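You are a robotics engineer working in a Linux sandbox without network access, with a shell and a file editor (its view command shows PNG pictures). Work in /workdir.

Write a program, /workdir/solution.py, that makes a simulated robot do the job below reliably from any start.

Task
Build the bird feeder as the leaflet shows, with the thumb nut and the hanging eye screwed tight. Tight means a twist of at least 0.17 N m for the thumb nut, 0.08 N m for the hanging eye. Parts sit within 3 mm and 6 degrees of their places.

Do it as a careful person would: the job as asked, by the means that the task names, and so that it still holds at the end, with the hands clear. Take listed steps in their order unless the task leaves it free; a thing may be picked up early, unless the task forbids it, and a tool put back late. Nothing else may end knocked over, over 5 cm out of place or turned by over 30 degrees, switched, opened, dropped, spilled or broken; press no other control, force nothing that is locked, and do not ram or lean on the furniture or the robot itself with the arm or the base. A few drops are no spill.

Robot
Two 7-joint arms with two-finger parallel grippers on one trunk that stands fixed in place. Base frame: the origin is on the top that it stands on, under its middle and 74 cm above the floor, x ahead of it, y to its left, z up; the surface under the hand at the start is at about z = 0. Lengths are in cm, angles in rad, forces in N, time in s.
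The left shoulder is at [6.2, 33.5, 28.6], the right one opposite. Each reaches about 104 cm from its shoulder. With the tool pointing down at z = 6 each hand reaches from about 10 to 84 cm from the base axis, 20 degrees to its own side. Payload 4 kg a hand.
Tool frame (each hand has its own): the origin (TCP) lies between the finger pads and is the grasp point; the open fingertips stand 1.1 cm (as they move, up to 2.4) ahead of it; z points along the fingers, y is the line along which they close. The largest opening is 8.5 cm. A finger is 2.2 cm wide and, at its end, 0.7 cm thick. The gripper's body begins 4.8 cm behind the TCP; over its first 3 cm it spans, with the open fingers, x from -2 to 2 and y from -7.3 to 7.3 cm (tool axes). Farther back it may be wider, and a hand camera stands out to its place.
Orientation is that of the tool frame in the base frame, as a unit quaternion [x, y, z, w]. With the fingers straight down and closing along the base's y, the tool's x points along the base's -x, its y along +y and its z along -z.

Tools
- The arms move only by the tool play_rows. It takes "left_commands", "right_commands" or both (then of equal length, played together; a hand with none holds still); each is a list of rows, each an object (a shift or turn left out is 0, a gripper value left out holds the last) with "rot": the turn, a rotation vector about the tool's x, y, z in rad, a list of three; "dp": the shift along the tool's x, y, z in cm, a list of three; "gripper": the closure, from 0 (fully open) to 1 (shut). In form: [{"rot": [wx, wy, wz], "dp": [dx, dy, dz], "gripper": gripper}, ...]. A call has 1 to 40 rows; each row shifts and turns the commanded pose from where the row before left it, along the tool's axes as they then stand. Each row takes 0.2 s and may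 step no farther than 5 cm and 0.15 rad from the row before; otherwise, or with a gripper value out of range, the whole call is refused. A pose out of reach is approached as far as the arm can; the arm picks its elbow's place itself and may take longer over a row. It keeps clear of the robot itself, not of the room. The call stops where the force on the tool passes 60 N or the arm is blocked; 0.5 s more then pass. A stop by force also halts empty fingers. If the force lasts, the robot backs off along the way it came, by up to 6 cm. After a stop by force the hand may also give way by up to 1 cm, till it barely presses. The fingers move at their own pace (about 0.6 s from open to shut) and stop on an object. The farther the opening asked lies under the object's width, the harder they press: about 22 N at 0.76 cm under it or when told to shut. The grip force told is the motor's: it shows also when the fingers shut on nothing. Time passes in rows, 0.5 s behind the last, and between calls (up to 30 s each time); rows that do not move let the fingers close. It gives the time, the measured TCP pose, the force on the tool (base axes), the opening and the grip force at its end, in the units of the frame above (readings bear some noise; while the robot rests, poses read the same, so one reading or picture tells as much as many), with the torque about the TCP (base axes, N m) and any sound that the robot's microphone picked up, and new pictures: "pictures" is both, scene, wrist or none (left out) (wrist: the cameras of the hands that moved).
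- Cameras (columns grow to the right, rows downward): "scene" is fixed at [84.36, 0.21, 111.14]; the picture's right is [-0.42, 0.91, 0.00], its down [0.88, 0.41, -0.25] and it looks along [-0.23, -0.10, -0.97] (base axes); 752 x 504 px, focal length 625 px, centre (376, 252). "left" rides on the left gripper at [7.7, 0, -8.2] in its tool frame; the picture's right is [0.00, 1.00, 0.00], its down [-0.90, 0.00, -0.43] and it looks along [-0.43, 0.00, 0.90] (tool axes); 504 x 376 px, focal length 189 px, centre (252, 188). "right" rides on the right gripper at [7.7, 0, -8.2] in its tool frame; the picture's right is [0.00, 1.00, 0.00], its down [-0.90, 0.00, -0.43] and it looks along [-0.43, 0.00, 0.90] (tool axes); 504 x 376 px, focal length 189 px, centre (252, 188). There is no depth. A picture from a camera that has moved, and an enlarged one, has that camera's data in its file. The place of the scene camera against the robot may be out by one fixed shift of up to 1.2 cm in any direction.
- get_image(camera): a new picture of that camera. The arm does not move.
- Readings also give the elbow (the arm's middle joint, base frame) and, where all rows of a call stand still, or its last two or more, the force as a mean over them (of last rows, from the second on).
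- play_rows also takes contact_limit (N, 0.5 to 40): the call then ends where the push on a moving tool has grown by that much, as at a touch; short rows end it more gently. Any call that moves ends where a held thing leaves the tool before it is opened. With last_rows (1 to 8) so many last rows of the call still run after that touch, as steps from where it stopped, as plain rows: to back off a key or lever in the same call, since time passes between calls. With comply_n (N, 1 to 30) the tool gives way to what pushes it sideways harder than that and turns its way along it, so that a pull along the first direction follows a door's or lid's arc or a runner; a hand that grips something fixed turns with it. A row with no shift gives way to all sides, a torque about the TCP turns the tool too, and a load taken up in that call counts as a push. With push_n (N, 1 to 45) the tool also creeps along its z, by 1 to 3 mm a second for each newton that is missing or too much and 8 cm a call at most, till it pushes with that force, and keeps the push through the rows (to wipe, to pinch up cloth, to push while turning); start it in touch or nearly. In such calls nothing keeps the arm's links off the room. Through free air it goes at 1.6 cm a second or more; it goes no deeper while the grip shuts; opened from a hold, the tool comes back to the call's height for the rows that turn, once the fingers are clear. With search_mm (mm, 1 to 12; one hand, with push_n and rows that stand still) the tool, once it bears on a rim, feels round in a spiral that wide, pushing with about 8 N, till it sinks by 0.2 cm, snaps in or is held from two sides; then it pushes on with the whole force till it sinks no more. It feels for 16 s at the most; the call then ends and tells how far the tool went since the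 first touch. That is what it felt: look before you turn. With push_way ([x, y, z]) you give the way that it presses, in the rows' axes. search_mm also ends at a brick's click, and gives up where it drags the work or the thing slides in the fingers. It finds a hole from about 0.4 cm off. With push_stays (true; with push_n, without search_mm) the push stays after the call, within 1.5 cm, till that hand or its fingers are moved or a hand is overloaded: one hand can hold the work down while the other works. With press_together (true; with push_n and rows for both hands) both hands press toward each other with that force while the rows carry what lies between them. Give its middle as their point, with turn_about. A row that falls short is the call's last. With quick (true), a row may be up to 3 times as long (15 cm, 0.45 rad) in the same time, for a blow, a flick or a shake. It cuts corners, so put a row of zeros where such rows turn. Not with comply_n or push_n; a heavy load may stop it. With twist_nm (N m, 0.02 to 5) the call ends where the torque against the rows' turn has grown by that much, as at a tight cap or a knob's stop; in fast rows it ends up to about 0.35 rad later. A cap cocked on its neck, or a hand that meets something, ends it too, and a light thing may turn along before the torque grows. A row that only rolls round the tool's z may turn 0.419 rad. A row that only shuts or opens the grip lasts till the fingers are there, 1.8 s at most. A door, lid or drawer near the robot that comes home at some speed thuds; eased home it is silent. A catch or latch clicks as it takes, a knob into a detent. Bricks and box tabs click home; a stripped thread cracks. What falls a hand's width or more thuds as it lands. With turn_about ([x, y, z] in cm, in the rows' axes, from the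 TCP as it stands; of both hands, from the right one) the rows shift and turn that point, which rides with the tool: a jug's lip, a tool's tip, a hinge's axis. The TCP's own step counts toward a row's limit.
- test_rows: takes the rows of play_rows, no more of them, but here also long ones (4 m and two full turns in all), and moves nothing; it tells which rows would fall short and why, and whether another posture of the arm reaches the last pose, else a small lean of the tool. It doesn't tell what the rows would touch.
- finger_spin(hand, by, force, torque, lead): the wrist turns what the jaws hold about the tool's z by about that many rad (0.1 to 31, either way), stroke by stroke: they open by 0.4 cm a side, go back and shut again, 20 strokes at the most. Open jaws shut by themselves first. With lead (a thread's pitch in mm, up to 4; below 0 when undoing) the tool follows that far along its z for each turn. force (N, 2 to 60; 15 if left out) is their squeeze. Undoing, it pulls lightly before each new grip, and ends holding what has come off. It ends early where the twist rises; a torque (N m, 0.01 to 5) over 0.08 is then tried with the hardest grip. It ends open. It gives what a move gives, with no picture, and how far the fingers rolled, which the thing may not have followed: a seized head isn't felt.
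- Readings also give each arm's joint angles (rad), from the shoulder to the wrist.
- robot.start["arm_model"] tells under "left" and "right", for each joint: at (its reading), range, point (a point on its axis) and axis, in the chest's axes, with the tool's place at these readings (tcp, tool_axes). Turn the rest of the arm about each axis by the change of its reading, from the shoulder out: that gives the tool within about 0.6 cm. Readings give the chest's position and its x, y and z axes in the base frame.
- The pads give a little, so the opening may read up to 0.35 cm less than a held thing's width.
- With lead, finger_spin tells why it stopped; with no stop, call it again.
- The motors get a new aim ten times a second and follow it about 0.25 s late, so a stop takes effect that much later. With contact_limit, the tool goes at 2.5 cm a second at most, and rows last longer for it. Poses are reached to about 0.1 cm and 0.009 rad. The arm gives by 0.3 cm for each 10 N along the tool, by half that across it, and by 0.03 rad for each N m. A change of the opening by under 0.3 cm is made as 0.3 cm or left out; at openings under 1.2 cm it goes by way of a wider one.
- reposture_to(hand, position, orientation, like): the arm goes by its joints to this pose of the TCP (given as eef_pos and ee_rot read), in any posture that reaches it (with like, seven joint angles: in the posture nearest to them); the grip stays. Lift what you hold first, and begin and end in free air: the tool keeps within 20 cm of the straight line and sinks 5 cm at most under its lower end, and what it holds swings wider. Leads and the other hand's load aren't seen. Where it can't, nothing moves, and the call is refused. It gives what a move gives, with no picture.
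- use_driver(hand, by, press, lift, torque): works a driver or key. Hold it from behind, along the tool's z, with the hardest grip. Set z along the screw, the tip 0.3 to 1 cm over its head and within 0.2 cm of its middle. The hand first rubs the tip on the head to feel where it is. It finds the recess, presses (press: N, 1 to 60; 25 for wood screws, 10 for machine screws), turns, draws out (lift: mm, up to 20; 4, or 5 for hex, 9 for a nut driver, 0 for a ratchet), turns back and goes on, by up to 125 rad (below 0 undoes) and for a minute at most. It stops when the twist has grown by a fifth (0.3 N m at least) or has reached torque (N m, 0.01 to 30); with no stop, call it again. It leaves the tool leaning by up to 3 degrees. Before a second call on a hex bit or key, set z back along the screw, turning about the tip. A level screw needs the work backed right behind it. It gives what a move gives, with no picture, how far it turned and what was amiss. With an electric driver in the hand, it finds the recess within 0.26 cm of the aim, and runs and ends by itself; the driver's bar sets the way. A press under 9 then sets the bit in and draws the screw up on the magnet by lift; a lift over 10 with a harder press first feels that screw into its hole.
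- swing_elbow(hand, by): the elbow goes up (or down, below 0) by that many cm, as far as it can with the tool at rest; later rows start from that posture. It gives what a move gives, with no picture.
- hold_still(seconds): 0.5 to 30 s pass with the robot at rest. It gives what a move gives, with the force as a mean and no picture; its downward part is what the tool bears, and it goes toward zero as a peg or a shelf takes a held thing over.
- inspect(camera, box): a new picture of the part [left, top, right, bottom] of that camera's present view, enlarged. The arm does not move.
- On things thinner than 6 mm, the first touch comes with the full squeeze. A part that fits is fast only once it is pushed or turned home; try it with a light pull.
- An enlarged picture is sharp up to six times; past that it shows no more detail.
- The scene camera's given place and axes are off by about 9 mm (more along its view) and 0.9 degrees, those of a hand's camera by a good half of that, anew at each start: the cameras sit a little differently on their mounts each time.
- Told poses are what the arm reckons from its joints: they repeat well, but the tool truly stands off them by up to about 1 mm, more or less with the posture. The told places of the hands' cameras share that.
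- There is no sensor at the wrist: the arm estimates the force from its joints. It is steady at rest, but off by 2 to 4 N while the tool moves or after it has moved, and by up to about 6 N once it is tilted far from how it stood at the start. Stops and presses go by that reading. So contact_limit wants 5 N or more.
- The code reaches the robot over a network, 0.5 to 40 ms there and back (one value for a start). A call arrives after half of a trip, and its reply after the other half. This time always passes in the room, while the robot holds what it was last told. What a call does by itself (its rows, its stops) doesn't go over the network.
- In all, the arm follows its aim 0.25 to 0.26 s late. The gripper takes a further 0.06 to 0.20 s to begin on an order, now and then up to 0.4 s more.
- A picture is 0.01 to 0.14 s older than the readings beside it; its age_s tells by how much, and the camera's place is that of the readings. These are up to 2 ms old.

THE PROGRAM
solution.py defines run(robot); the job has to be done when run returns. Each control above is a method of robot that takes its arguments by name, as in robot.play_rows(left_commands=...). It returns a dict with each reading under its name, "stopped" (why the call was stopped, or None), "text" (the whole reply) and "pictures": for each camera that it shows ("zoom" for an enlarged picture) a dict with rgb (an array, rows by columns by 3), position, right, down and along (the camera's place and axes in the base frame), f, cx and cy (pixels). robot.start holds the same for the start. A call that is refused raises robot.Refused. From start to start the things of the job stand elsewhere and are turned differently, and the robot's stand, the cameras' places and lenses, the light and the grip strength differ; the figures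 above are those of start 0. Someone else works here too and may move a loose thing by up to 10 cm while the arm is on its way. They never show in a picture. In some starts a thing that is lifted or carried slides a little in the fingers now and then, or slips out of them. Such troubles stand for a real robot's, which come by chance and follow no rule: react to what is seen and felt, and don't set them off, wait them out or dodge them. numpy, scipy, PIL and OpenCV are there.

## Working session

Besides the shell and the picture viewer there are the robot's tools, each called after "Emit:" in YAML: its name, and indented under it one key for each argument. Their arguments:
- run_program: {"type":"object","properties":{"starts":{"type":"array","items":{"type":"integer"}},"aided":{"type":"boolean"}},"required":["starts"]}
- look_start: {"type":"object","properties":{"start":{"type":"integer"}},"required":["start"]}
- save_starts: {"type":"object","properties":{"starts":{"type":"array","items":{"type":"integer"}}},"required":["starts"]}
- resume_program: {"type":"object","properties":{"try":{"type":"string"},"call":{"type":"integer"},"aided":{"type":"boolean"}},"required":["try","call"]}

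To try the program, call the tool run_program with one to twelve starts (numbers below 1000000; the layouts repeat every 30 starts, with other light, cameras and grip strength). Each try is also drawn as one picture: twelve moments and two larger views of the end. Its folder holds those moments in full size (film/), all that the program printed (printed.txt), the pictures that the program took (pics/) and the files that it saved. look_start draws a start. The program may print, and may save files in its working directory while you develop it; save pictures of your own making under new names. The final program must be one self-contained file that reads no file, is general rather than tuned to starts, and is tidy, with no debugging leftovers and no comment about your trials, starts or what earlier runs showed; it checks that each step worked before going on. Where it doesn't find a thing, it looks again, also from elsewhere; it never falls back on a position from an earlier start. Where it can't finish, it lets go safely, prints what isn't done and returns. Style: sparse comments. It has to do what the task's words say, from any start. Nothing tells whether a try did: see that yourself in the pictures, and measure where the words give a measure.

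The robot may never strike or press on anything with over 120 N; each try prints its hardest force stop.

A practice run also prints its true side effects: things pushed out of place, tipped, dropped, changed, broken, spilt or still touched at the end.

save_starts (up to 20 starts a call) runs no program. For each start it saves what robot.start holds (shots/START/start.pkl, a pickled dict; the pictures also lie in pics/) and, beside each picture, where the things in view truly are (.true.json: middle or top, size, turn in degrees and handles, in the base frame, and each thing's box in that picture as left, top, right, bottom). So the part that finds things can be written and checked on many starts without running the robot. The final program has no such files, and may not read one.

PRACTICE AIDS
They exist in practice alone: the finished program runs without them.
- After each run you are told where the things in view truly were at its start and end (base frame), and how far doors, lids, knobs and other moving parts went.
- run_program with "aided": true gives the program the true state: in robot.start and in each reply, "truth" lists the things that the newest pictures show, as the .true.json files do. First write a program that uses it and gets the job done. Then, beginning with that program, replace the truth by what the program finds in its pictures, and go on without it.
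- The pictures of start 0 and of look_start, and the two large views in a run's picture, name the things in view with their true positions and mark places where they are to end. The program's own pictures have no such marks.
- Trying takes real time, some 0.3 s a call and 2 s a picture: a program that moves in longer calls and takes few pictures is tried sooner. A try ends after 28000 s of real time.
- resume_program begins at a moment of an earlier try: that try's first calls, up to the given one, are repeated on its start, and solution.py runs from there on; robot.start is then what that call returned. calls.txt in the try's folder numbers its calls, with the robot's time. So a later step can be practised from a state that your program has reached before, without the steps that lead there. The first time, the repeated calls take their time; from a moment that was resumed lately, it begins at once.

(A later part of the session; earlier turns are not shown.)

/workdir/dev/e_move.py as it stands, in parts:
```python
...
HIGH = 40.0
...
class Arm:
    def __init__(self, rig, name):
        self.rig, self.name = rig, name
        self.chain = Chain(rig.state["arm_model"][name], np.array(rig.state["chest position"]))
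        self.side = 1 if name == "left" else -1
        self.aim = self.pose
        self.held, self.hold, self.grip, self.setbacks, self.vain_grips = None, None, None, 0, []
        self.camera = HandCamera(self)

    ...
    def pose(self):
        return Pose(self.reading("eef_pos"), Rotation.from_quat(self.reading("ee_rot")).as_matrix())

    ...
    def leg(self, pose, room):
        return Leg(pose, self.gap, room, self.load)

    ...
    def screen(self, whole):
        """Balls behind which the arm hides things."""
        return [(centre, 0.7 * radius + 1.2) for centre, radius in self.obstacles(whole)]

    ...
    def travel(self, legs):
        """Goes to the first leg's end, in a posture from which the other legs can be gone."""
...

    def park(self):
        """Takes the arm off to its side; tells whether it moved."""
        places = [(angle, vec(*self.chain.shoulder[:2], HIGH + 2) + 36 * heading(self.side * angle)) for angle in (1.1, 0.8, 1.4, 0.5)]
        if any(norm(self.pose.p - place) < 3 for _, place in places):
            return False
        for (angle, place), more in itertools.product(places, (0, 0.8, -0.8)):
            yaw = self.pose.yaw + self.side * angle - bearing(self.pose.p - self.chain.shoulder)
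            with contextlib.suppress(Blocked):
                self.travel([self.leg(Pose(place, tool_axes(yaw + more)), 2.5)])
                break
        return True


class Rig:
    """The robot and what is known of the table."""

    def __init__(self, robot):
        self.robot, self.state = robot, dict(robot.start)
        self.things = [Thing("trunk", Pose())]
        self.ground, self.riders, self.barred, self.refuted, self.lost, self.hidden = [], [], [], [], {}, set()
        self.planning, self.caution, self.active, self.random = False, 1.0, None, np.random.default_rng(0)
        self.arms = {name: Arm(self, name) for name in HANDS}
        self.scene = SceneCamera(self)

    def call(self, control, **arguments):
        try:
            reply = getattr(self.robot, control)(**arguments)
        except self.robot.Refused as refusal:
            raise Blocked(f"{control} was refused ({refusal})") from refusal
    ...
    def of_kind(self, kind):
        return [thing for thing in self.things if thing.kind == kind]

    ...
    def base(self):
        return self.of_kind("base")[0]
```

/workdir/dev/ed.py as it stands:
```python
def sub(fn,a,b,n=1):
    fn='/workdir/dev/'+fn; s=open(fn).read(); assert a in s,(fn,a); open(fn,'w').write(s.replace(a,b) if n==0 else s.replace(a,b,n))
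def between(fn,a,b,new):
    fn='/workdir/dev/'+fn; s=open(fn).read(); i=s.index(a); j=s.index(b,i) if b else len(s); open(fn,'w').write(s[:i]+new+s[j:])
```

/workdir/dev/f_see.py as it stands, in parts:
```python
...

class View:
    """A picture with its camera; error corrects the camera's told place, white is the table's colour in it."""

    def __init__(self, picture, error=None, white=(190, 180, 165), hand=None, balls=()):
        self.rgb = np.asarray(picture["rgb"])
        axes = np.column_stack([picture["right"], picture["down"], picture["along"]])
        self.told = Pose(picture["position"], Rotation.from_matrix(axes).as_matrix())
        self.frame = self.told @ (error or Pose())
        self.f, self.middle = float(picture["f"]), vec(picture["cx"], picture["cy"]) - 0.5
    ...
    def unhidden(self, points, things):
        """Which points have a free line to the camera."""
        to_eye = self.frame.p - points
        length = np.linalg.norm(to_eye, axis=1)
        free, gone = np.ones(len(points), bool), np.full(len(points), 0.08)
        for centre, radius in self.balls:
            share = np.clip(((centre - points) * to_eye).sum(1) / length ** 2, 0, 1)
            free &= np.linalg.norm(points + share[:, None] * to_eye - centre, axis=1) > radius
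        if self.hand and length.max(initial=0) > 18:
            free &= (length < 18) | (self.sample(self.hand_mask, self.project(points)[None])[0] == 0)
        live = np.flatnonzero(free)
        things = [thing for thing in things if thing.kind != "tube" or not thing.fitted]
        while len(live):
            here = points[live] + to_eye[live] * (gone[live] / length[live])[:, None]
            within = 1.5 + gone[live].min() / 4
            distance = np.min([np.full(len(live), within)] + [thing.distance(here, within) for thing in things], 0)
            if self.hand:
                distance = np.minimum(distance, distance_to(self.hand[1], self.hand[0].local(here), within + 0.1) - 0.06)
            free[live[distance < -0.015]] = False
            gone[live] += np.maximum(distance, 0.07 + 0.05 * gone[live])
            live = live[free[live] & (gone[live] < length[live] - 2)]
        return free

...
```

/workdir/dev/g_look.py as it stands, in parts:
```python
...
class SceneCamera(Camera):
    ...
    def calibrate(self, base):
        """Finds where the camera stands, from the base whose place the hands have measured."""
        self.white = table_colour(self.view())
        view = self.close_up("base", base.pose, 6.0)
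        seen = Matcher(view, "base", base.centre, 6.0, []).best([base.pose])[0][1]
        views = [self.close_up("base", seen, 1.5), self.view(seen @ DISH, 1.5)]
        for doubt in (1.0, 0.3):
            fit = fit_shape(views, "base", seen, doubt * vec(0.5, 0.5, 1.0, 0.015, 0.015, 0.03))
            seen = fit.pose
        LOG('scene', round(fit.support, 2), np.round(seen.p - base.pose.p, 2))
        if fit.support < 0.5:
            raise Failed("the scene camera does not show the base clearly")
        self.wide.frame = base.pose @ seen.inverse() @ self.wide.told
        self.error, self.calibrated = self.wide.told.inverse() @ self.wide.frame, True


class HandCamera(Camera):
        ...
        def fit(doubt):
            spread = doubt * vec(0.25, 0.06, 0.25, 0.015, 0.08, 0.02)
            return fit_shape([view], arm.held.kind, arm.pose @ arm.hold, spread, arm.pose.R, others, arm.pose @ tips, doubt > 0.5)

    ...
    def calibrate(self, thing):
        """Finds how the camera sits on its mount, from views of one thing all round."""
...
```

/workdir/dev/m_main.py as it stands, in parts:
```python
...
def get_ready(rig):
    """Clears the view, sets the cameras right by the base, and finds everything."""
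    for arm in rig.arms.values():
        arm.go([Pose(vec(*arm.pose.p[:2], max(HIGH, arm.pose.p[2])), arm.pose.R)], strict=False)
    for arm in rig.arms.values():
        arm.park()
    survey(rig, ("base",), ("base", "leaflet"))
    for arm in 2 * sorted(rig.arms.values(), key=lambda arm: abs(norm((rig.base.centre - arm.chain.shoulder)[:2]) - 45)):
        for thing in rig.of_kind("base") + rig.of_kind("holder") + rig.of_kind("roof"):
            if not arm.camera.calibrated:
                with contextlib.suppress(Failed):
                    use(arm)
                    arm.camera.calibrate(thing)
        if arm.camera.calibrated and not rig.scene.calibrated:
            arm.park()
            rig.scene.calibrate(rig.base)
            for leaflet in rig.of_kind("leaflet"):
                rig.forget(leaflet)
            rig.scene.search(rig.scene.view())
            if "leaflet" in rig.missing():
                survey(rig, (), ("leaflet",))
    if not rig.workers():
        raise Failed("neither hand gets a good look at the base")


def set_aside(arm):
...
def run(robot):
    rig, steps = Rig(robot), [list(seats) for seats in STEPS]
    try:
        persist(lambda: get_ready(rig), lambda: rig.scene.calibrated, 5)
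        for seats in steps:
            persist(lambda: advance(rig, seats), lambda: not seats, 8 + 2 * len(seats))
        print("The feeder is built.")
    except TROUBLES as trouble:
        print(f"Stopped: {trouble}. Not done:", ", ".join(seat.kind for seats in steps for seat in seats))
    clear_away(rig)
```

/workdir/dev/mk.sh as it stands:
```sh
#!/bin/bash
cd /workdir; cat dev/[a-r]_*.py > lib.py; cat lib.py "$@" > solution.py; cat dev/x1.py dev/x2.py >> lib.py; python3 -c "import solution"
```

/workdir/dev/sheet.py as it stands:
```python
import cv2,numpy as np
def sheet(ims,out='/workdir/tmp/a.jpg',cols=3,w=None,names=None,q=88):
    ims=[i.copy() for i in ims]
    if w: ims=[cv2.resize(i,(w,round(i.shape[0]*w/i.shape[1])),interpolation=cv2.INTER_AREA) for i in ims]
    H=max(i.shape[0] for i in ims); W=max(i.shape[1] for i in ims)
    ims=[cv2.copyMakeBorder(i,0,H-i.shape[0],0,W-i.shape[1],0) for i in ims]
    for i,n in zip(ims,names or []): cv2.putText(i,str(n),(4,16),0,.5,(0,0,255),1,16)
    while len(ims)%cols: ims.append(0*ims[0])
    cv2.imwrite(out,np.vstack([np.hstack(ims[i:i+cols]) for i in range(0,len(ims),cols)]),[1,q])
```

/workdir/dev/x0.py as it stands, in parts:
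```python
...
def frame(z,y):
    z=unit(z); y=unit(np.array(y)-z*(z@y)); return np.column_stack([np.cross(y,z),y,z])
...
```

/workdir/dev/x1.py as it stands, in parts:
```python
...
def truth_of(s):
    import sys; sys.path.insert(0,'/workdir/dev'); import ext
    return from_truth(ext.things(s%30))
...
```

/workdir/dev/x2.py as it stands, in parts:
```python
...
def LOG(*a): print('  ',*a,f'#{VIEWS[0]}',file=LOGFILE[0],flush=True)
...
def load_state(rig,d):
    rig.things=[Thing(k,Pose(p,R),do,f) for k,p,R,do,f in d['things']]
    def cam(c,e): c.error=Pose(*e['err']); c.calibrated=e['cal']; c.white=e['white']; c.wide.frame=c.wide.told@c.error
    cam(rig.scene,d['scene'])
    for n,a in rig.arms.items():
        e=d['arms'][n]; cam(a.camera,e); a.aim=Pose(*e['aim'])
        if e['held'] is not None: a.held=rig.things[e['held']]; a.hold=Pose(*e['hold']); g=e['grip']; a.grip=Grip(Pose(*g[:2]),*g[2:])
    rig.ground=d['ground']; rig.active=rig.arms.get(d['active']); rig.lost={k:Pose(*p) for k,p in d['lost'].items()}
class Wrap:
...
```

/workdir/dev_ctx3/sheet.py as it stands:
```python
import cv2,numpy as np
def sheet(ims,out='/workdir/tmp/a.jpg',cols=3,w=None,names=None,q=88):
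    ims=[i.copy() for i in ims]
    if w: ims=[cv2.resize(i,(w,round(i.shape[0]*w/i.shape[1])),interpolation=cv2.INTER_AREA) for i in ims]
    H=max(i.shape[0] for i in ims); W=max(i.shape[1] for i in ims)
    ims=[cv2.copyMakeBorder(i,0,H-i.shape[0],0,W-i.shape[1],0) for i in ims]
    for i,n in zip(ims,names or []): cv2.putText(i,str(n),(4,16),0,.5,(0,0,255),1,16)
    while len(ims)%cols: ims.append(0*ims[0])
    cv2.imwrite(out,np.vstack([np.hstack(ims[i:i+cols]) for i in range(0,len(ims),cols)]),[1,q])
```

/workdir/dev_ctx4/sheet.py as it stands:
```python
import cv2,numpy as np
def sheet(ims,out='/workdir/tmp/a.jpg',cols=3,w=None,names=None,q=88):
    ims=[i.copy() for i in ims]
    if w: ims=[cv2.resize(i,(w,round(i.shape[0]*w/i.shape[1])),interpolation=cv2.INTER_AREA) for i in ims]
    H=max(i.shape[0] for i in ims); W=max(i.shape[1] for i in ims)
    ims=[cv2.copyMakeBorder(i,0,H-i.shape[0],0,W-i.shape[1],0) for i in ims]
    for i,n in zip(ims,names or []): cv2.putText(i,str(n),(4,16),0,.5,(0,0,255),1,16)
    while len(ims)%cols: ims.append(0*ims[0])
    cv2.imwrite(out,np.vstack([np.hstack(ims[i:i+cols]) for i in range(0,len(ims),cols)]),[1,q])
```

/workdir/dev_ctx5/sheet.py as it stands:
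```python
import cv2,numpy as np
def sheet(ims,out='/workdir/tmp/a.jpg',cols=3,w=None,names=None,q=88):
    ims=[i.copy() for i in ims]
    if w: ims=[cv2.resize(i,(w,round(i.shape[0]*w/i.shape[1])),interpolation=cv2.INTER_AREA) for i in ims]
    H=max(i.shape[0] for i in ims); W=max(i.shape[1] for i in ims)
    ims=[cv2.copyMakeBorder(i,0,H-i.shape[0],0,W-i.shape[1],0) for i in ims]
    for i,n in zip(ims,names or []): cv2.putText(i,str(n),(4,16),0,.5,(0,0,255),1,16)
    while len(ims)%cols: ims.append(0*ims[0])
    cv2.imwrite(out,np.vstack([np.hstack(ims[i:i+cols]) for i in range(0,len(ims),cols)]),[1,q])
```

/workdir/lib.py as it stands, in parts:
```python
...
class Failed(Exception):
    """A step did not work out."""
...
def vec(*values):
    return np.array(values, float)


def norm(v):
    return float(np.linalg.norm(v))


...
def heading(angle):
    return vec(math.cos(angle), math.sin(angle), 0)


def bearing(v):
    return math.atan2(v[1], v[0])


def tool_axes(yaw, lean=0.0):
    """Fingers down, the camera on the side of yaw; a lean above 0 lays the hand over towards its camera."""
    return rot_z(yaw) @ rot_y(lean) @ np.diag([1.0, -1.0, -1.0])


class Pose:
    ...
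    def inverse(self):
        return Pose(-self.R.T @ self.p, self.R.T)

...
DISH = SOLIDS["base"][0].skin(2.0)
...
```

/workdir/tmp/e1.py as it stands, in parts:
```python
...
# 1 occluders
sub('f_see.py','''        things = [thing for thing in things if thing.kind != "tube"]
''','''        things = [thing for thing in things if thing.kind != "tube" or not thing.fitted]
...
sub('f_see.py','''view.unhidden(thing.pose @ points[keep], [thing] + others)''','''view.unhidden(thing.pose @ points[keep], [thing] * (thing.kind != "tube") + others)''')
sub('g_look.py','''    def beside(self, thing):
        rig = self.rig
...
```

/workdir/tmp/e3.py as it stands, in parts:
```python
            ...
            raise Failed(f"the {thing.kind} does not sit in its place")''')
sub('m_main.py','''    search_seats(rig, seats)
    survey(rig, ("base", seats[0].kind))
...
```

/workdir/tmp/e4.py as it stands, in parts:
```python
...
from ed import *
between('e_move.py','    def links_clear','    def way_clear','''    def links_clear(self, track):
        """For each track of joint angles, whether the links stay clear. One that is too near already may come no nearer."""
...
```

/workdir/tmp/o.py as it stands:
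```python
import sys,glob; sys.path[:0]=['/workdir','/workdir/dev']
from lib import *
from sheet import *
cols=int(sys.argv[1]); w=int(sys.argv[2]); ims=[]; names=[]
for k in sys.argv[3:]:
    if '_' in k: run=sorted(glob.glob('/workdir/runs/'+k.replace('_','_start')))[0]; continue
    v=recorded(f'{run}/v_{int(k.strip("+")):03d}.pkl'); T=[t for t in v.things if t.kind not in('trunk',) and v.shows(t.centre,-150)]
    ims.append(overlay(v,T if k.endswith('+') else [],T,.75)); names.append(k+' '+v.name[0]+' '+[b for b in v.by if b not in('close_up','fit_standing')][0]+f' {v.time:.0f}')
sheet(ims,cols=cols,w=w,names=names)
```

Emit:
run_program:
  starts: [359,389,346,355,339,335,342,347,343,340]
  aided: true

```text
start 359: the program ran to its end; ended at 59 s after 73 calls; force stops 0; side effects: none; picture: runs/039_start359/film.png
truly, at the start (base frame, cm): feeder base middle [23.1, 24.3, 11.3], turned -162.0 degrees; perch middle [47.9, 39.1, 2.3], turned -11.0 degrees; perch middle [27.7, 59.3, 2.3], turned 100.0 degrees; perch middle [19.6, 46.5, 2.3], turned -24.0 degrees; perch middle [22.8, 57.8, 2.3], turned -44.0 degrees; seed cone middle [16.4, 39.1, 1.4], turned -102.0 degrees; port ring middle [6.4, 17.3, 1.6], turned 23.0 degrees; seed tube middle [-2.5, 24.0, 2.8], turned -177.0 degrees; port ring middle [-11.4, 13.0, 1.6], turned -121.0 degrees; seed tube middle [10.9, 6.6, 2.8], turned -66.0 degrees; feeder roof middle [58.9, 50.7, 2.3], turned 165.0 degrees; thumb nut middle [10.5, 46.1, 0.8], turned 177.0 degrees; hanging eye middle [38.6, 66.1, 0.8], turned -91.0 degrees; perch holder middle [34.6, 43.1, 1.1], turned -135.0 degrees; leaflet middle [58.5, 17.0, 13.3], turned -132.0 degrees
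truly, at the end (base frame, cm): feeder base middle [23.1, 24.3, 11.3], turned -162.0 degrees; perch middle [47.9, 39.1, 2.3], turned -11.0 degrees; perch middle [27.7, 59.3, 2.3], turned 100.0 degrees; perch middle [19.6, 46.5, 2.3], turned -24.0 degrees; seed cone middle [16.4, 39.1, 1.4], turned -102.0 degrees; seed tube middle [-2.5, 24.0, 2.8], turned -177.0 degrees; port ring middle [-11.4, 13.0, 1.6], turned -121.0 degrees; feeder roof middle [58.9, 50.7, 2.3], turned 165.0 degrees; thumb nut middle [10.5, 46.1, 0.8], turned 177.0 degrees; hanging eye middle [38.6, 66.1, 0.8], turned -91.0 degrees
Setback: the scene camera does not show the base clearly. #19
Setback: the scene camera does not show the base clearly. #24
Setback: the scene camera does not show the base clearly. #29
Setback: the scene camera does not show the base clearly. #34
Setback: the scene camera does not show the base clearly. #39
Stopped: the scene camera does not show the base clearly. Not done: perch, perch, perch, perch, cone, ring, tube, ring, tube, roof, nut, eye #39

start 389: the program ran to its end; ended at 1096 s after 762 calls; force stops 0; side effects: none; picture: runs/039_start389/film.png
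truly, at the start (base frame, cm): feeder base middle [23.1, 24.3, 11.3], turned -162.0 degrees; perch middle [47.9, 39.1, 2.3], turned -11.0 degrees; perch middle [27.7, 59.3, 2.3], turned 100.0 degrees; perch middle [19.6, 46.5, 2.3], turned -24.0 degrees; perch middle [22.8, 57.8, 2.3], turned -44.0 degrees; seed cone middle [16.4, 39.1, 1.4], turned -102.0 degrees; port ring middle [6.4, 17.3, 1.6], turned 23.0 degrees; port ring middle [-11.4, 13.0, 1.6], turned -121.0 degrees; seed tube middle [10.9, 6.6, 2.8], turned -66.0 degrees; feeder roof middle [58.9, 50.7, 2.3], turned 165.0 degrees; thumb nut middle [10.5, 46.1, 0.8], turned 177.0 degrees; hanging eye middle [38.6, 66.1, 0.8], turned -91.0 degrees; perch holder middle [34.6, 43.1, 1.1], turned -135.0 degrees; leaflet middle [58.5, 17.0, 13.3], turned -132.0 degrees
truly, at the end (base frame, cm): feeder base middle [23.1, 24.4, 11.3], turned -163.0 degrees; perch middle [17.6, 27.2, 3.1], turned -118.0 degrees; perch middle [26.0, 29.8, 3.1], turned -28.0 degrees; perch middle [28.6, 21.5, 3.1], turned -119.0 degrees; seed cone middle [23.2, 24.4, 2.9], turned -125.0 degrees; port ring middle [23.2, 24.3, 2.4], turned 17.0 degrees; seed tube middle [23.1, 24.3, 6.0], turned -174.0 degrees; port ring middle [23.1, 24.3, 9.7], turned -162.0 degrees; seed tube middle [23.1, 24.4, 13.3], turned -138.0 degrees; feeder roof middle [23.2, 24.3, 17.7], turned -155.0 degrees; thumb nut middle [23.1, 24.4, 20.7], turned -103.0 degrees; hanging eye middle [23.1, 24.4, 23.8], turned -162.0 degrees
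The feeder is built. #251

start 346: the program ran to its end; ended at 1258 s after 864 calls; force stops 0; side effects: none; picture: runs/039_start346/film.png
truly, at the start (base frame, cm): feeder base middle [36.1, 8.2, 11.3], turned 24.0 degrees; perch middle [63.7, 25.2, 2.3], turned -46.0 degrees; perch middle [25.8, 35.4, 2.3], turned -129.0 degrees; perch middle [65.0, 13.9, 2.3], turned -94.0 degrees; perch middle [55.6, 33.0, 2.3], turned 113.0 degrees; seed cone middle [23.9, 25.1, 1.4], turned -80.0 degrees; port ring middle [19.2, 9.0, 1.6], turned -22.0 degrees; seed tube middle [13.9, -2.1, 2.8], turned 82.0 degrees; port ring middle [14.6, 23.0, 1.6], turned 120.0 degrees; seed tube middle [3.0, 12.1, 2.8], turned -117.0 degrees; feeder roof middle [75.8, 11.4, 2.3], turned 171.0 degrees; thumb nut middle [14.4, 34.6, 0.8], turned -97.0 degrees; hanging eye middle [47.6, 31.3, 0.8], turned -113.0 degrees; leaflet middle [51.6, -21.6, 13.3], turned -172.0 degrees; perch holder middle [55.0, 16.0, 1.1], turned 180.0 degrees
truly, at the end (base frame, cm): feeder base middle [36.2, 8.2, 11.3], turned 22.0 degrees; perch middle [30.4, 10.6, 3.1], turned -114.0 degrees; perch middle [33.8, 2.5, 3.1], turned 157.0 degrees; perch middle [38.6, 13.9, 3.1], turned 157.0 degrees; perch middle [41.9, 5.8, 3.1], turned 67.0 degrees; seed cone middle [36.1, 8.2, 2.9], turned -103.0 degrees; port ring middle [36.1, 8.2, 2.4], turned 111.0 degrees; seed tube middle [36.1, 8.2, 13.3], turned -15.0 degrees; port ring middle [36.1, 8.2, 9.7], turned 112.0 degrees; seed tube middle [36.0, 8.3, 6.0], turned 174.0 degrees; feeder roof middle [36.1, 8.2, 17.7], turned -153.0 degrees; thumb nut middle [36.2, 8.2, 20.7], turned 170.0 degrees; hanging eye middle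 [36.2, 8.2, 23.8], turned 173.0 degrees
Setback: the eye does not go in. #258
Setback: the eye does not go in. #271
The feeder is built. #291

start 355: the program ran to its end; ended at 1102 s after 751 calls; force stops 0; side effects: none; picture: runs/039_start355/film.png
truly, at the start (base frame, cm): feeder base middle [38.9, 28.4, 11.3], turned -72.0 degrees; perch middle [35.7, -1.4, 2.3], turned 162.0 degrees; perch middle [59.2, 32.9, 2.3], turned 83.0 degrees; perch middle [48.7, 12.9, 2.3], turned 97.0 degrees; perch middle [54.5, 23.5, 3.5], turned 49.0 degrees; seed cone middle [16.0, 30.4, 1.4], turned -176.0 degrees; port ring middle [34.7, 11.5, 1.6], turned 47.0 degrees; seed tube middle [24.8, -0.9, 2.8], turned -69.0 degrees; port ring middle [15.2, 12.5, 1.6], turned -99.0 degrees; seed tube middle [11.8, 22.5, 2.8], turned 12.0 degrees; feeder roof middle [80.7, 19.9, 2.3], turned 153.0 degrees; thumb nut middle [1.8, 19.1, 0.8], turned 17.0 degrees; hanging eye middle [66.3, 6.1, 0.8], turned 124.0 degrees; leaflet middle [49.8, -22.8, 13.3], turned 165.0 degrees; perch holder middle [55.6, 18.9, 1.1], turned 180.0 degrees
truly, at the end (base frame, cm): feeder base middle [38.9, 28.5, 11.3], turned -74.0 degrees; perch middle [36.0, 23.0, 3.1], turned -29.0 degrees; perch middle [44.4, 25.5, 3.1], turned 63.0 degrees; perch middle [41.9, 33.9, 3.1], turned 152.0 degrees; feeder roof middle [39.0, 28.5, 17.7], turned 55.0 degrees; thumb nut middle [38.9, 28.5, 20.7], turned -129.0 degrees; hanging eye middle [38.9, 28.5, 23.8], turned 137.0 degrees
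Setback: the perch does not go in. #107
Setback: the cone is not where it was. #118
Setback: the cone catches on the way down. #132
Setback: the nut slipped out of the fingers. #224
The feeder is built. #278

start 339: the program ran to its end; ended at 976 s after 642 calls; force stops 0; side effects: none; picture: runs/039_start339/film.png
truly, at the start (base frame, cm): feeder base middle [32.1, 7.2, 11.3], turned 137.0 degrees; perch middle [50.0, -17.6, 2.3], turned 21.0 degrees; perch middle [62.4, 8.5, 2.3], turned -50.0 degrees; perch middle [45.8, 11.7, 2.3], turned -57.0 degrees; perch middle [41.8, -6.2, 2.3], turned -84.0 degrees; seed cone middle [16.5, 32.7, 1.4], turned 65.0 degrees; port ring middle [34.3, 28.3, 1.6], turned -101.0 degrees; seed tube middle [26.7, 39.5, 2.8], turned -38.0 degrees; port ring middle [26.0, 23.8, 1.6], turned -137.0 degrees; seed tube middle [16.7, 13.0, 2.8], turned -151.0 degrees; feeder roof middle [62.2, -26.0, 2.3], turned 28.0 degrees; thumb nut middle [8.5, 23.7, 0.8], turned -94.0 degrees; hanging eye middle [61.7, -7.1, 0.8], turned -46.0 degrees; perch holder middle [50.2, -6.4, 1.1], turned 135.0 degrees; leaflet middle [26.8, -26.3, 13.3], turned 133.0 degrees
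truly, at the end (base frame, cm): feeder base middle [32.1, 7.2, 11.3], turned 137.0 degrees; perch middle [38.3, 7.5, 3.1], turned -88.0 degrees; perch middle [32.3, 1.0, 3.1], turned 2.0 degrees; perch middle [31.8, 13.4, 3.1], turned 2.0 degrees; seed cone middle [32.1, 7.2, 2.9], turned 68.0 degrees; port ring middle [32.1, 7.2, 2.4], turned -43.0 degrees; seed tube middle [32.1, 7.2, 6.0], turned -5.0 degrees; port ring middle [32.1, 7.2, 9.7], turned -133.0 degrees; seed tube middle [32.1, 7.2, 13.3], turned 152.0 degrees; feeder roof middle [32.0, 7.2, 17.7], turned 26.0 degrees; thumb nut middle [32.1, 7.2, 20.7], turned -70.0 degrees; hanging eye middle [32.1, 7.2, 23.8], turned -177.0 degrees
The feeder is built. #240

start 335: the program ran to its end; ended at 1076 s after 696 calls; force stops 0; side effects: none; picture: runs/039_start335/film.png
truly, at the start (base frame, cm): feeder base middle [47.1, -8.9, 11.3], turned -162.0 degrees; perch middle [63.6, -2.6, 2.3], turned -101.0 degrees; perch middle [75.7, -13.3, 2.3], turned 130.0 degrees; perch middle [59.2, 9.4, 2.3], turned 160.0 degrees; perch middle [86.8, -15.8, 2.3], turned -162.0 degrees; seed cone middle [18.7, -11.3, 1.4], turned 142.0 degrees; port ring middle [36.4, 5.0, 1.6], turned 70.0 degrees; seed tube middle [52.7, 17.1, 2.8], turned 117.0 degrees; port ring middle [35.7, 21.4, 1.6], turned -146.0 degrees; seed tube middle [19.1, 11.1, 2.8], turned 99.0 degrees; feeder roof middle [66.0, -39.3, 2.3], turned 158.0 degrees; thumb nut middle [28.3, -12.8, 0.8], turned -165.0 degrees; hanging eye middle [81.5, -36.0, 0.8], turned 130.0 degrees; perch holder middle [64.3, -20.5, 1.1], turned 135.0 degrees; leaflet middle [42.6, -50.1, 13.3], turned 137.0 degrees
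truly, at the end (base frame, cm): feeder base middle [47.1, -8.9, 11.3], turned -166.0 degrees; perch middle [52.5, -12.0, 3.1], turned -121.0 degrees; perch middle [44.0, -14.2, 3.1], turned 149.0 degrees; perch middle [50.3, -3.5, 3.1], turned 149.0 degrees; seed cone middle [47.2, -8.9, 2.9], turned -143.0 degrees; port ring middle [47.2, -8.9, 9.7], turned 15.0 degrees; seed tube middle [47.2, -8.9, 6.0], turned 117.0 degrees; port ring middle [47.2, -8.8, 2.4], turned -76.0 degrees; seed tube middle [47.2, -8.8, 13.3], turned 38.0 degrees; feeder roof middle [47.2, -8.8, 17.7], turned 156.0 degrees; thumb nut middle [47.1, -8.9, 20.7], turned -179.0 degrees; hanging eye middle [47.1, -8.9, 23.8], turned 74.0 degrees; leaflet middle [42.6, -50.1, 13.3], turned 137.0 degrees
Setback: the roof is not where it was. #196
Setback: no way to take the roof is free. #199
The feeder is built. #282

start 342: the program ran to its end; ended at 1035 s after 720 calls; force stops 0; side effects: none; picture: runs/039_start342/film.png
truly, at the start (base frame, cm): feeder base middle [48.7, -11.7, 11.3], turned 89.0 degrees; perch middle [68.9, 4.5, 2.3], turned -162.0 degrees; perch middle [82.2, -16.2, 2.3], turned 170.0 degrees; perch middle [62.9, 9.5, 2.3], turned 148.0 degrees; perch middle [65.3, -30.4, 2.3], turned -109.0 degrees; seed cone middle [13.7, -1.0, 1.4], turned 28.0 degrees; port ring middle [48.1, 15.4, 1.6], turned -111.0 degrees; seed tube middle [24.8, -14.2, 2.8], turned 26.0 degrees; port ring middle [31.3, 8.9, 1.6], turned 12.0 degrees; seed tube middle [42.7, 7.7, 2.8], turned 70.0 degrees; feeder roof middle [81.3, -37.4, 2.3], turned 174.0 degrees; thumb nut middle [39.1, 22.7, 0.8], turned -38.0 degrees; hanging eye middle [75.7, -22.2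, 0.8], turned 175.0 degrees; leaflet middle [48.0, -47.1, 13.3], turned 129.0 degrees; perch holder middle [64.3, -20.5, 1.1], turned 135.0 degrees
truly, at the end (base frame, cm): feeder base middle [48.6, -11.5, 11.3], turned 87.0 degrees; perch middle [52.7, -16.1, 3.1], turned -138.0 degrees; perch middle [53.2, -7.4, 3.1], turned 133.0 degrees; perch middle [43.9, -15.7, 3.1], turned 132.0 degrees; perch middle [44.4, -6.9, 3.1], turned -138.0 degrees; seed cone middle [48.6, -11.5, 2.9], turned -73.0 degrees; port ring middle [48.6, -11.4, 9.7], turned -93.0 degrees; seed tube middle [48.6, -11.4, 13.3], turned 83.0 degrees; port ring middle [48.6, -11.5, 2.4], turned 176.0 degrees; seed tube middle [48.6, -11.4, 6.0], turned 113.0 degrees; feeder roof middle [48.6, -11.5, 17.7], turned 168.0 degrees; thumb nut middle [48.6, -11.5, 20.7], turned -172.0 degrees; hanging eye middle [48.6, -11.5, 23.8], turned -107.0 degrees
Setback: the roof slipped out of the fingers. #178
Setback: the nut slipped out of the fingers. #197
The feeder is built. #246

start 347: the program ran to its end; ended at 1028 s after 702 calls; force stops 0; side effects: none; picture: runs/039_start347/film.png
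truly, at the start (base frame, cm): feeder base middle [38.9, 4.5, 11.3], turned 133.0 degrees; perch middle [74.6, -11.4, 2.3], turned -46.0 degrees; perch middle [50.4, 22.8, 2.3], turned 73.0 degrees; perch middle [72.2, -16.1, 2.3], turned -178.0 degrees; perch middle [41.2, -12.0, 2.3], turned -19.0 degrees; seed cone middle [50.8, 12.9, 1.4], turned -142.0 degrees; port ring middle [34.6, 34.7, 1.6], turned 43.0 degrees; seed tube middle [44.0, 18.6, 2.8], turned -79.0 degrees; port ring middle [32.4, 25.9, 1.6], turned -134.0 degrees; seed tube middle [26.2, 13.4, 2.8], turned -30.0 degrees; feeder roof middle [62.4, -30.0, 2.3], turned 127.0 degrees; thumb nut middle [24.7, 23.6, 0.8], turned -75.0 degrees; hanging eye middle [63.0, -13.4, 0.8], turned -45.0 degrees; leaflet middle [32.2, -31.9, 13.3], turned 137.0 degrees; perch holder middle [53.7, -9.9, 1.1], turned 135.0 degrees
truly, at the end (base frame, cm): feeder base middle [38.8, 4.5, 11.3], turned 133.0 degrees; perch middle [32.6, 4.8, 3.1], turned -92.0 degrees; perch middle [38.6, -1.7, 3.1], turned -4.0 degrees; perch middle [39.1, 10.8, 3.1], turned 178.0 degrees; perch middle [45.0, 4.3, 3.1], turned -91.0 degrees; seed tube middle [38.8, 4.5, 6.0], turned -81.0 degrees; port ring middle [38.8, 4.6, 2.4], turned 42.0 degrees; seed tube middle [38.9, 4.6, 13.3], turned -77.0 degrees; feeder roof middle [38.9, 4.6, 17.7], turned 140.0 degrees; thumb nut middle [38.8, 4.5, 20.7], turned -98.0 degrees; hanging eye middle [38.8, 4.5, 23.8], turned 103.0 degrees
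The feeder is built. #241

start 343: the program ran to its end; ended at 1013 s after 728 calls; force stops 0; side effects: none; picture: runs/039_start343/film.png
truly, at the start (base frame, cm): feeder base middle [46.9, -4.9, 11.3], turned -92.0 degrees; perch middle [50.6, -31.7, 2.3], turned 19.0 degrees; perch middle [75.9, -9.5, 2.3], turned -66.0 degrees; perch middle [68.7, -14.1, 3.5], turned -152.0 degrees; perch middle [37.3, -23.8, 2.3], turned -75.0 degrees; seed cone middle [23.1, 6.3, 1.4], turned 96.0 degrees; port ring middle [38.4, 15.3, 1.6], turned -49.0 degrees; seed tube middle [11.0, -5.0, 2.8], turned -22.0 degrees; port ring middle [31.4, 23.8, 1.6], turned 118.0 degrees; seed tube middle [30.8, -17.8, 2.8], turned 93.0 degrees; feeder roof middle [79.5, -32.6, 2.3], turned -59.0 degrees; thumb nut middle [31.2, 6.9, 0.8], turned -36.0 degrees; hanging eye middle [43.1, -31.9, 0.8], turned -47.0 degrees; leaflet middle [38.4, -50.6, 13.3], turned 145.0 degrees; perch holder middle [62.6, -18.8, 1.1], turned 115.0 degrees
truly, at the end (base frame, cm): feeder base middle [46.9, -4.9, 11.3], turned -92.0 degrees; perch middle [42.4, -9.1, 3.1], turned 132.0 degrees; perch middle [42.7, -0.4, 3.1], turned -137.0 degrees; perch middle [51.4, -0.6, 3.1], turned 133.0 degrees; perch middle [51.1, -9.4, 3.1], turned -137.0 degrees; seed cone middle [46.9, -4.9, 2.9], turned 63.0 degrees; port ring middle [46.9, -4.9, 2.4], turned -91.0 degrees; seed tube middle [46.9, -4.9, 6.0], turned 65.0 degrees; port ring middle [46.9, -5.0, 9.7], turned 88.0 degrees; seed tube middle [46.9, -4.9, 13.3], turned -1.0 degrees; feeder roof middle [46.8, -4.8, 17.7], turned -76.0 degrees; thumb nut middle [46.9, -4.9, 20.7], turned -75.0 degrees; hanging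 eye middle [46.9, -4.9, 23.8], turned -32.0 degrees; leaflet middle [38.4, -50.6, 13.3], turned 145.0 degrees
Setback: the fingers did not shut on the eye as planned. #225
The feeder is built. #267

start 340: the program ran to its end; ended at 967 s after 650 calls; force stops 0; side effects: none; picture: runs/039_start340/film.png
truly, at the start (base frame, cm): feeder base middle [46.8, -12.1, 11.3], turned -176.0 degrees; perch middle [68.4, 0.1, 2.3], turned -99.0 degrees; perch middle [84.1, -11.6, 2.3], turned -98.0 degrees; perch middle [57.5, 10.8, 2.3], turned 112.0 degrees; perch middle [53.5, -29.6, 2.3], turned -43.0 degrees; seed cone middle [41.3, 22.5, 1.4], turned -72.0 degrees; port ring middle [45.0, 11.3, 1.6], turned -62.0 degrees; seed tube middle [30.6, 22.6, 2.8], turned 29.0 degrees; port ring middle [56.7, 1.8, 1.6], turned -50.0 degrees; seed tube middle [29.7, 5.8, 2.8], turned 172.0 degrees; feeder roof middle [74.0, -36.1, 2.3], turned -128.0 degrees; thumb nut middle [22.9, 0.5, 0.8], turned 64.0 degrees; hanging eye middle [77.5, -18.2, 0.8], turned 58.0 degrees; leaflet middle [39.4, -42.6, 13.3], turned 140.0 degrees; perch holder middle [64.3, -20.5, 1.1], turned 135.0 degrees
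truly, at the end (base frame, cm): feeder base middle [46.7, -12.2, 11.3], turned 177.0 degrees; perch middle [51.3, -8.1, 3.1], turned 132.0 degrees; perch middle [42.6, -7.6, 3.1], turned -137.0 degrees; perch middle [42.1, -16.4, 3.1], turned 132.0 degrees; perch middle [50.9, -16.8, 3.1], turned -138.0 degrees; seed cone middle [46.8, -12.2, 2.9], turned -96.0 degrees; port ring middle [46.8, -12.3, 9.7], turned -92.0 degrees; seed tube middle [46.8, -12.2, 6.0], turned 11.0 degrees; port ring middle [46.8, -12.2, 2.4], turned -92.0 degrees; seed tube middle [46.8, -12.2, 13.3], turned 124.0 degrees; feeder roof middle [46.7, -12.2, 17.7], turned -116.0 degrees; thumb nut middle [46.7, -12.2, 20.7], turned 26.0 degrees; hanging eye middle [46.7, -12.2, 23.8], turned -3.0 degrees; leaflet middle [39.4, -42.6, 13.3], turned 140.0 degrees
The feeder is built. #237
```

```bash
cd /workdir && grep -v hop runs/039_start359/log.txt | head -24 | cut -c1-160; python3 tmp/o.py 3 500 039_359 16+ 17+ 18+
```

```text
   spots base [] #1
   leaflet 0.85 #1
   spots base [(0.3, 22.0, 23.0)] #2
   spots base [(0.91, 24.0, 24.0)] #3
   confirm right base 0.95 0.9 [23.3 24.1  0. ] 0 True #4
   cal right base 4 0.42 [ 0.01  0.14 -0.61] [23.121 24.377  0.   ] yaw 17.70 tilt [0. 0.] 35.7 #15
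   scene 0.0 [ 0.77 -0.53 -0.  ] #19
Setback: the scene camera does not show the base clearly.
    #19
   scene 0.0 [ 0.77 -0.53 -0.  ] #24
Setback: the scene camera does not show the base clearly.
    #24
   scene 0.0 [ 0.77 -0.53 -0.  ] #29
Setback: the scene camera does not show the base clearly.
    #29
   scene 0.0 [ 0.77 -0.53 -0.  ] #34
Setback: the scene camera does not show the base clearly.
    #34
   scene 0.0 [ 0.67 -0.29 -0.  ] #39
Setback: the scene camera does not show the base clearly.
    #39
Stopped: the scene camera does not show the base clearly. Not done: perch, perch, perch, perch, cone, ring, tube, ring, tube, roof, nut, eye
```

View /workdir/tmp/a.jpg

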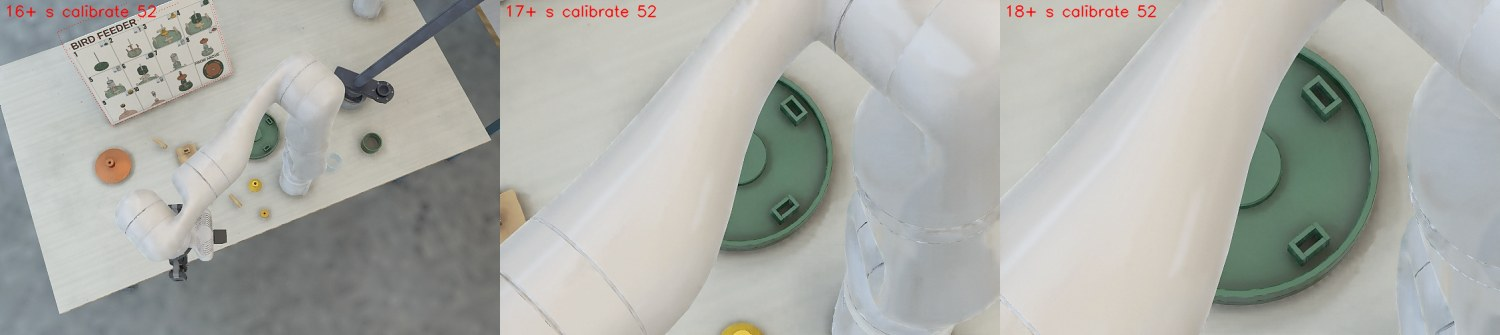

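```bash
cd /workdir && python3 - <<'E'
import sys; sys.path.insert(0,'/workdir/dev')
from ed import *
between('e_move.py','    def park(self):','class Rig','''    def park(self):
        """Takes the arm off to its side; tells whether it moved."""
        if self.parked is not None and norm(self.pose.p - self.parked) < 3:
            return False
        for angle, more in itertools.product(self.berths, (0, 0.8, -0.8)):
            place = vec(*self.chain.shoulder[:2], HIGH + 2) + 36 * heading(angle)
            yaw = self.pose.yaw + angle - bearing(self.pose.p - self.chain.shoulder)
            with contextlib.suppress(Blocked):
                self.travel([self.leg(Pose(place, tool_axes(yaw + more)), 2.5)])
                self.parked = place
                break
        return True

    def park_clear_of(self, points):
        """Parks, now and from now on, where the arm hides the least of some points from the scene camera."""
        eye, berths, shown = self.rig.scene.wide.frame.p, self.berths, {}
        points = points[past_balls(points, eye, self.screen(False))]
        for angle in berths + [None] if len(points) else ():
            angle = max(shown, key=shown.get) if angle is None else angle
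            if angle != self.berths[0]:
                self.berths, self.parked = sorted(berths, key=lambda other: other != angle), None
            self.park()
            shown[angle] = past_balls(points, eye, self.screen(True)).mean()
            if shown[angle] > 0.8:
                return


''')
sub('e_move.py','''        self.side = 1 if name == "left" else -1
        self.aim = self.pose
''','''        self.berths = [angle if name == "left" else -angle for angle in (1.1, 1.4, 0.8, 1.75, 0.5, 0.2)]
        self.aim, self.parked = self.pose, None
''')
sub('f_see.py','''        free, gone = np.ones(len(points), bool), np.full(len(points), 0.08)
        for centre, radius in self.balls:
            share = np.clip(((centre - points) * to_eye).sum(1) / length ** 2, 0, 1)
            free &= np.linalg.norm(points + share[:, None] * to_eye - centre, axis=1) > radius
''','''        free, gone = past_balls(points, self.frame.p, self.balls), np.full(len(points), 0.08)
''')
sub('f_see.py','''class View:''','''def past_balls(points, eye, balls):
    """Which points no ball hides from an eye."""
    to_eye, free = eye - points, np.ones(len(points), bool)
    for centre, radius in balls:
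        share = np.clip(((centre - points) * to_eye).sum(1) / (to_eye ** 2).sum(1), 0, 1)
        free &= np.linalg.norm(points + share[:, None] * to_eye - centre, axis=1) > radius
    return free


class View:''')
sub('g_look.py','''        if fit.support < 0.5:
            raise Failed("the scene camera does not show the base clearly")
        self.wide.frame = base.pose @ seen.inverse() @ self.wide.told
        self.error, self.calibrated = self.wide.told.inverse() @ self.wide.frame, True
''','''        if fit.support > 0.5 and fit.count > 200:
            self.wide.frame = base.pose @ seen.inverse() @ self.wide.told
            self.error, self.calibrated = self.wide.told.inverse() @ self.wide.frame, True
''')
sub('g_look.py','''LOG('scene', round(fit.support, 2),''','''LOG('scene', round(fit.support, 2), fit.count,''')
sub('g_look.py','from the base whose place the hands have measured."""','if it shows the base, whose place the hands have measured."""')
sub('m_main.py','''            arm.park()
            rig.scene.calibrate(rig.base)
            for leaflet in rig.of_kind("leaflet"):
''','''            for each in (arm, arm.other):
                each.park()
                each.park_clear_of(rig.base.pose @ DISH)
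            rig.scene.calibrate(rig.base)
            for leaflet in rig.of_kind("leaflet") if rig.scene.calibrated else ():
''')
sub('m_main.py','''        raise Failed("neither hand gets a good look at the base")
''','''        raise Failed("neither hand gets a good look at the base")
    rig.ready = True
''')
sub('m_main.py','lambda: rig.scene.calibrated, 5','lambda: rig.ready, 5')
sub('e_move.py','''        self.planning, self.caution, self.active, self.random = False, 1.0, None, np.random.default_rng(0)
''','''        self.ready, self.planning, self.caution, self.active, self.random = False, False, 1.0, None, np.random.default_rng(0)
''')
sub('x2.py',"    rig.ground=d['ground'];","    rig.ready=True; rig.ground=d['ground'];")
E
grep -n "\.side" dev/[a-r]_*.py; bash dev/mk.sh dev/x1.py dev/x2.py dev/t_all.py
grep -B32 -A1 "eye does not go in" runs/039_start346/log.txt | grep -v hop | cut -c1-100 | head -36;  python3 tmp/tr.py 039_346 eye,nut | tail -32 | cut -c1-130
```

```text
   loose eye 0.94 386 [ 0.04 -0.08 -0.03] #242
   loose eye 0.96 457 [-0.02 -0.02 -0.1 ] #243
   closed 0.56 0.87 [ 0.04 -0.06  0.04] #244
   hold 0.92 [0.01 0.   0.01] [-0. -0. -0.] 0.56 #245
   -- call 653 t 985.1 #245
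   base 0.91 [-0.042 -0.026 -0.076] #247
   rod 0.33 [0.012 0.031 0.002] #247
   hold 0.94 [-0.73  0.06  0.09] [  0.3 -15.1  -0.5] 0.56 #248
   base 0.87 [-0.003 -0.001 -0.101] #249
   rod 0.93 [-0.018  0.037 -0.   ] #249
   lower [-0.01 -0.05  0.5 ] [0.1 1.6 1.5] #249
   hold 0.93 [-0.02 -0.   -0.01] [ 0.  -0.2  0. ] 0.56 #250
   lower [-0.03  0.05  0.49] [-2.3 -0.3  1. ] #250
   hold 0.93 [-0.06 -0.03 -0.01] [ 0.   0.  -0.1] 0.56 #251
   lower [ 0.04 -0.05  0.46] [-1.6  1.3 -0.1] #251
   hold 0.87 [ 0.02 -0.    0.01] [0.  0.2 0. ] 0.56 #252
   lower [-0.04 -0.01  0.5 ] [-0.3 -0.5 -1.2] #252
   hold 0.86 [ 0.02 -0.    0.01] [0.  0.2 0. ] 0.56 #253
   lower [0.04 0.03 0.38] [ 0.6  0.3 -0.3] #253
   hold 0.95 [-0. -0. -0.] [ 0. -0.  0.] 0.56 #254
   lower [0.11 0.03 0.45] [-2.2  1.3  0.1] #254
   hold 0.92 [ 0.01 -0.    0.01] [0.  0.1 0. ] 0.56 #255
   lower [ 0.01 -0.01  0.45] [-1.   2.1 -0.6] #255
   hold 0.96 [ 0. -0.  0.] [ 0. -0.  0.] 0.56 #256
   lower [0.04 0.07 0.5 ] [-1.1  1.  -0.1] #256
   hold 0.94 [-0.01 -0.   -0.01] [ 0.  -0.1 -0. ] 0.56 #257
   lower [0.02 0.01 0.37] [-1.2 -0.5 -0.3] #257
   hold 0.91 [ 0.  0. -0.] [ 0. -0.  0.] 0.56 #258
Setback: the eye does not go in.
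    #258
   -- call 696 t 1027.0 #258
   base 0.85 [ 0.051  0.029 -0.051] #260
   rod 0.27 [0.041 0.013 0.001] #260
   hold 0.91 [-0.01  0.   -0.01] [-0.  -0.1  0. ] 0.56 #261
   base 0.83 [-0.003  0.001 -0.051] #262
   rod 0.06 [-0.001  0.    -0.   ] #262
235 check_surroundings ('eye', [9.0, 15.0, 8.8], -140.0, 0)
238 lay ('eye', [9.0, 15.1, 2.0], -140.0, 0)
245 fit_held ('eye', [8.9, 15.1, 9.1], -140.0, 0)
246 line_up ('eye', [36.2, 8.3, 31.6], -157.0, 0)
247 line_up ('eye', [36.2, 8.3, 31.5], -157.0, 0)
248 fit_held ('eye', [36.1, 8.3, 26.9], -157.0, 0)
250 fit_held ('eye', [36.1, 8.1, 24.7], -157.0, 15)
251 fit_held ('eye', [35.9, 8.1, 24.7], -157.0, 15)
252 fit_held ('eye', [36.1, 8.2, 24.6], -157.0, 15)
253 fit_held ('eye', [35.8, 8.1, 24.7], -157.0, 15)
254 fit_held ('eye', [36.2, 8.3, 24.6], -157.0, 15)
255 fit_held ('eye', [36.1, 8.1, 24.6], -157.0, 15)
256 fit_held ('eye', [36.0, 8.2, 24.7], -157.0, 15)
258 fit_held ('eye', [36.3, 8.3, 24.6], -157.0, 15)
259 line_up ('eye', [36.0, 8.3, 31.7], 98.0, 15)
261 fit_held ('eye', [36.1, 8.2, 27.1], 98.0, 15)
262 line_up ('eye', [36.1, 8.3, 27.1], 98.0, 15)
263 fit_held ('eye', [36.1, 8.3, 24.6], 98.0, 15)
264 fit_held ('eye', [36.1, 8.4, 24.7], 98.0, 15)
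265 fit_held ('eye', [36.1, 8.0, 24.6], 98.0, 15)
266 fit_held ('eye', [36.0, 8.4, 24.7], 98.0, 15)
268 fit_held ('eye', [36.0, 8.1, 24.6], 98.0, 15)
270 fit_held ('eye', [36.0, 8.5, 24.7], 98.0, 15)
271 fit_held ('eye', [36.1, 7.9, 24.5], 98.0, 15)
272 check_surroundings ('eye', [17.9, 11.9, 9.1], 178.0, 15)
275 lay ('eye', [17.4, 11.9, 2.0], 178.0, 0)
283 grasp ('eye', [17.4, 11.7, 2.0], 179.0, 0)
284 fit_held ('eye', [17.3, 11.8, 9.1], 179.0, 0)
285 line_up ('eye', [36.1, 8.2, 31.6], 175.0, 1)
287 fit_held ('eye', [36.1, 8.1, 27.0], 175.0, 0)
289 fit_held ('eye', [36.1, 8.2, 24.2], 175.0, 0)
290 screw ('nut', [36.2, 8.2, 20.7], 170.0, 0) ('eye', [36.2, 8.2, 23.8], 173.0, 0)
```

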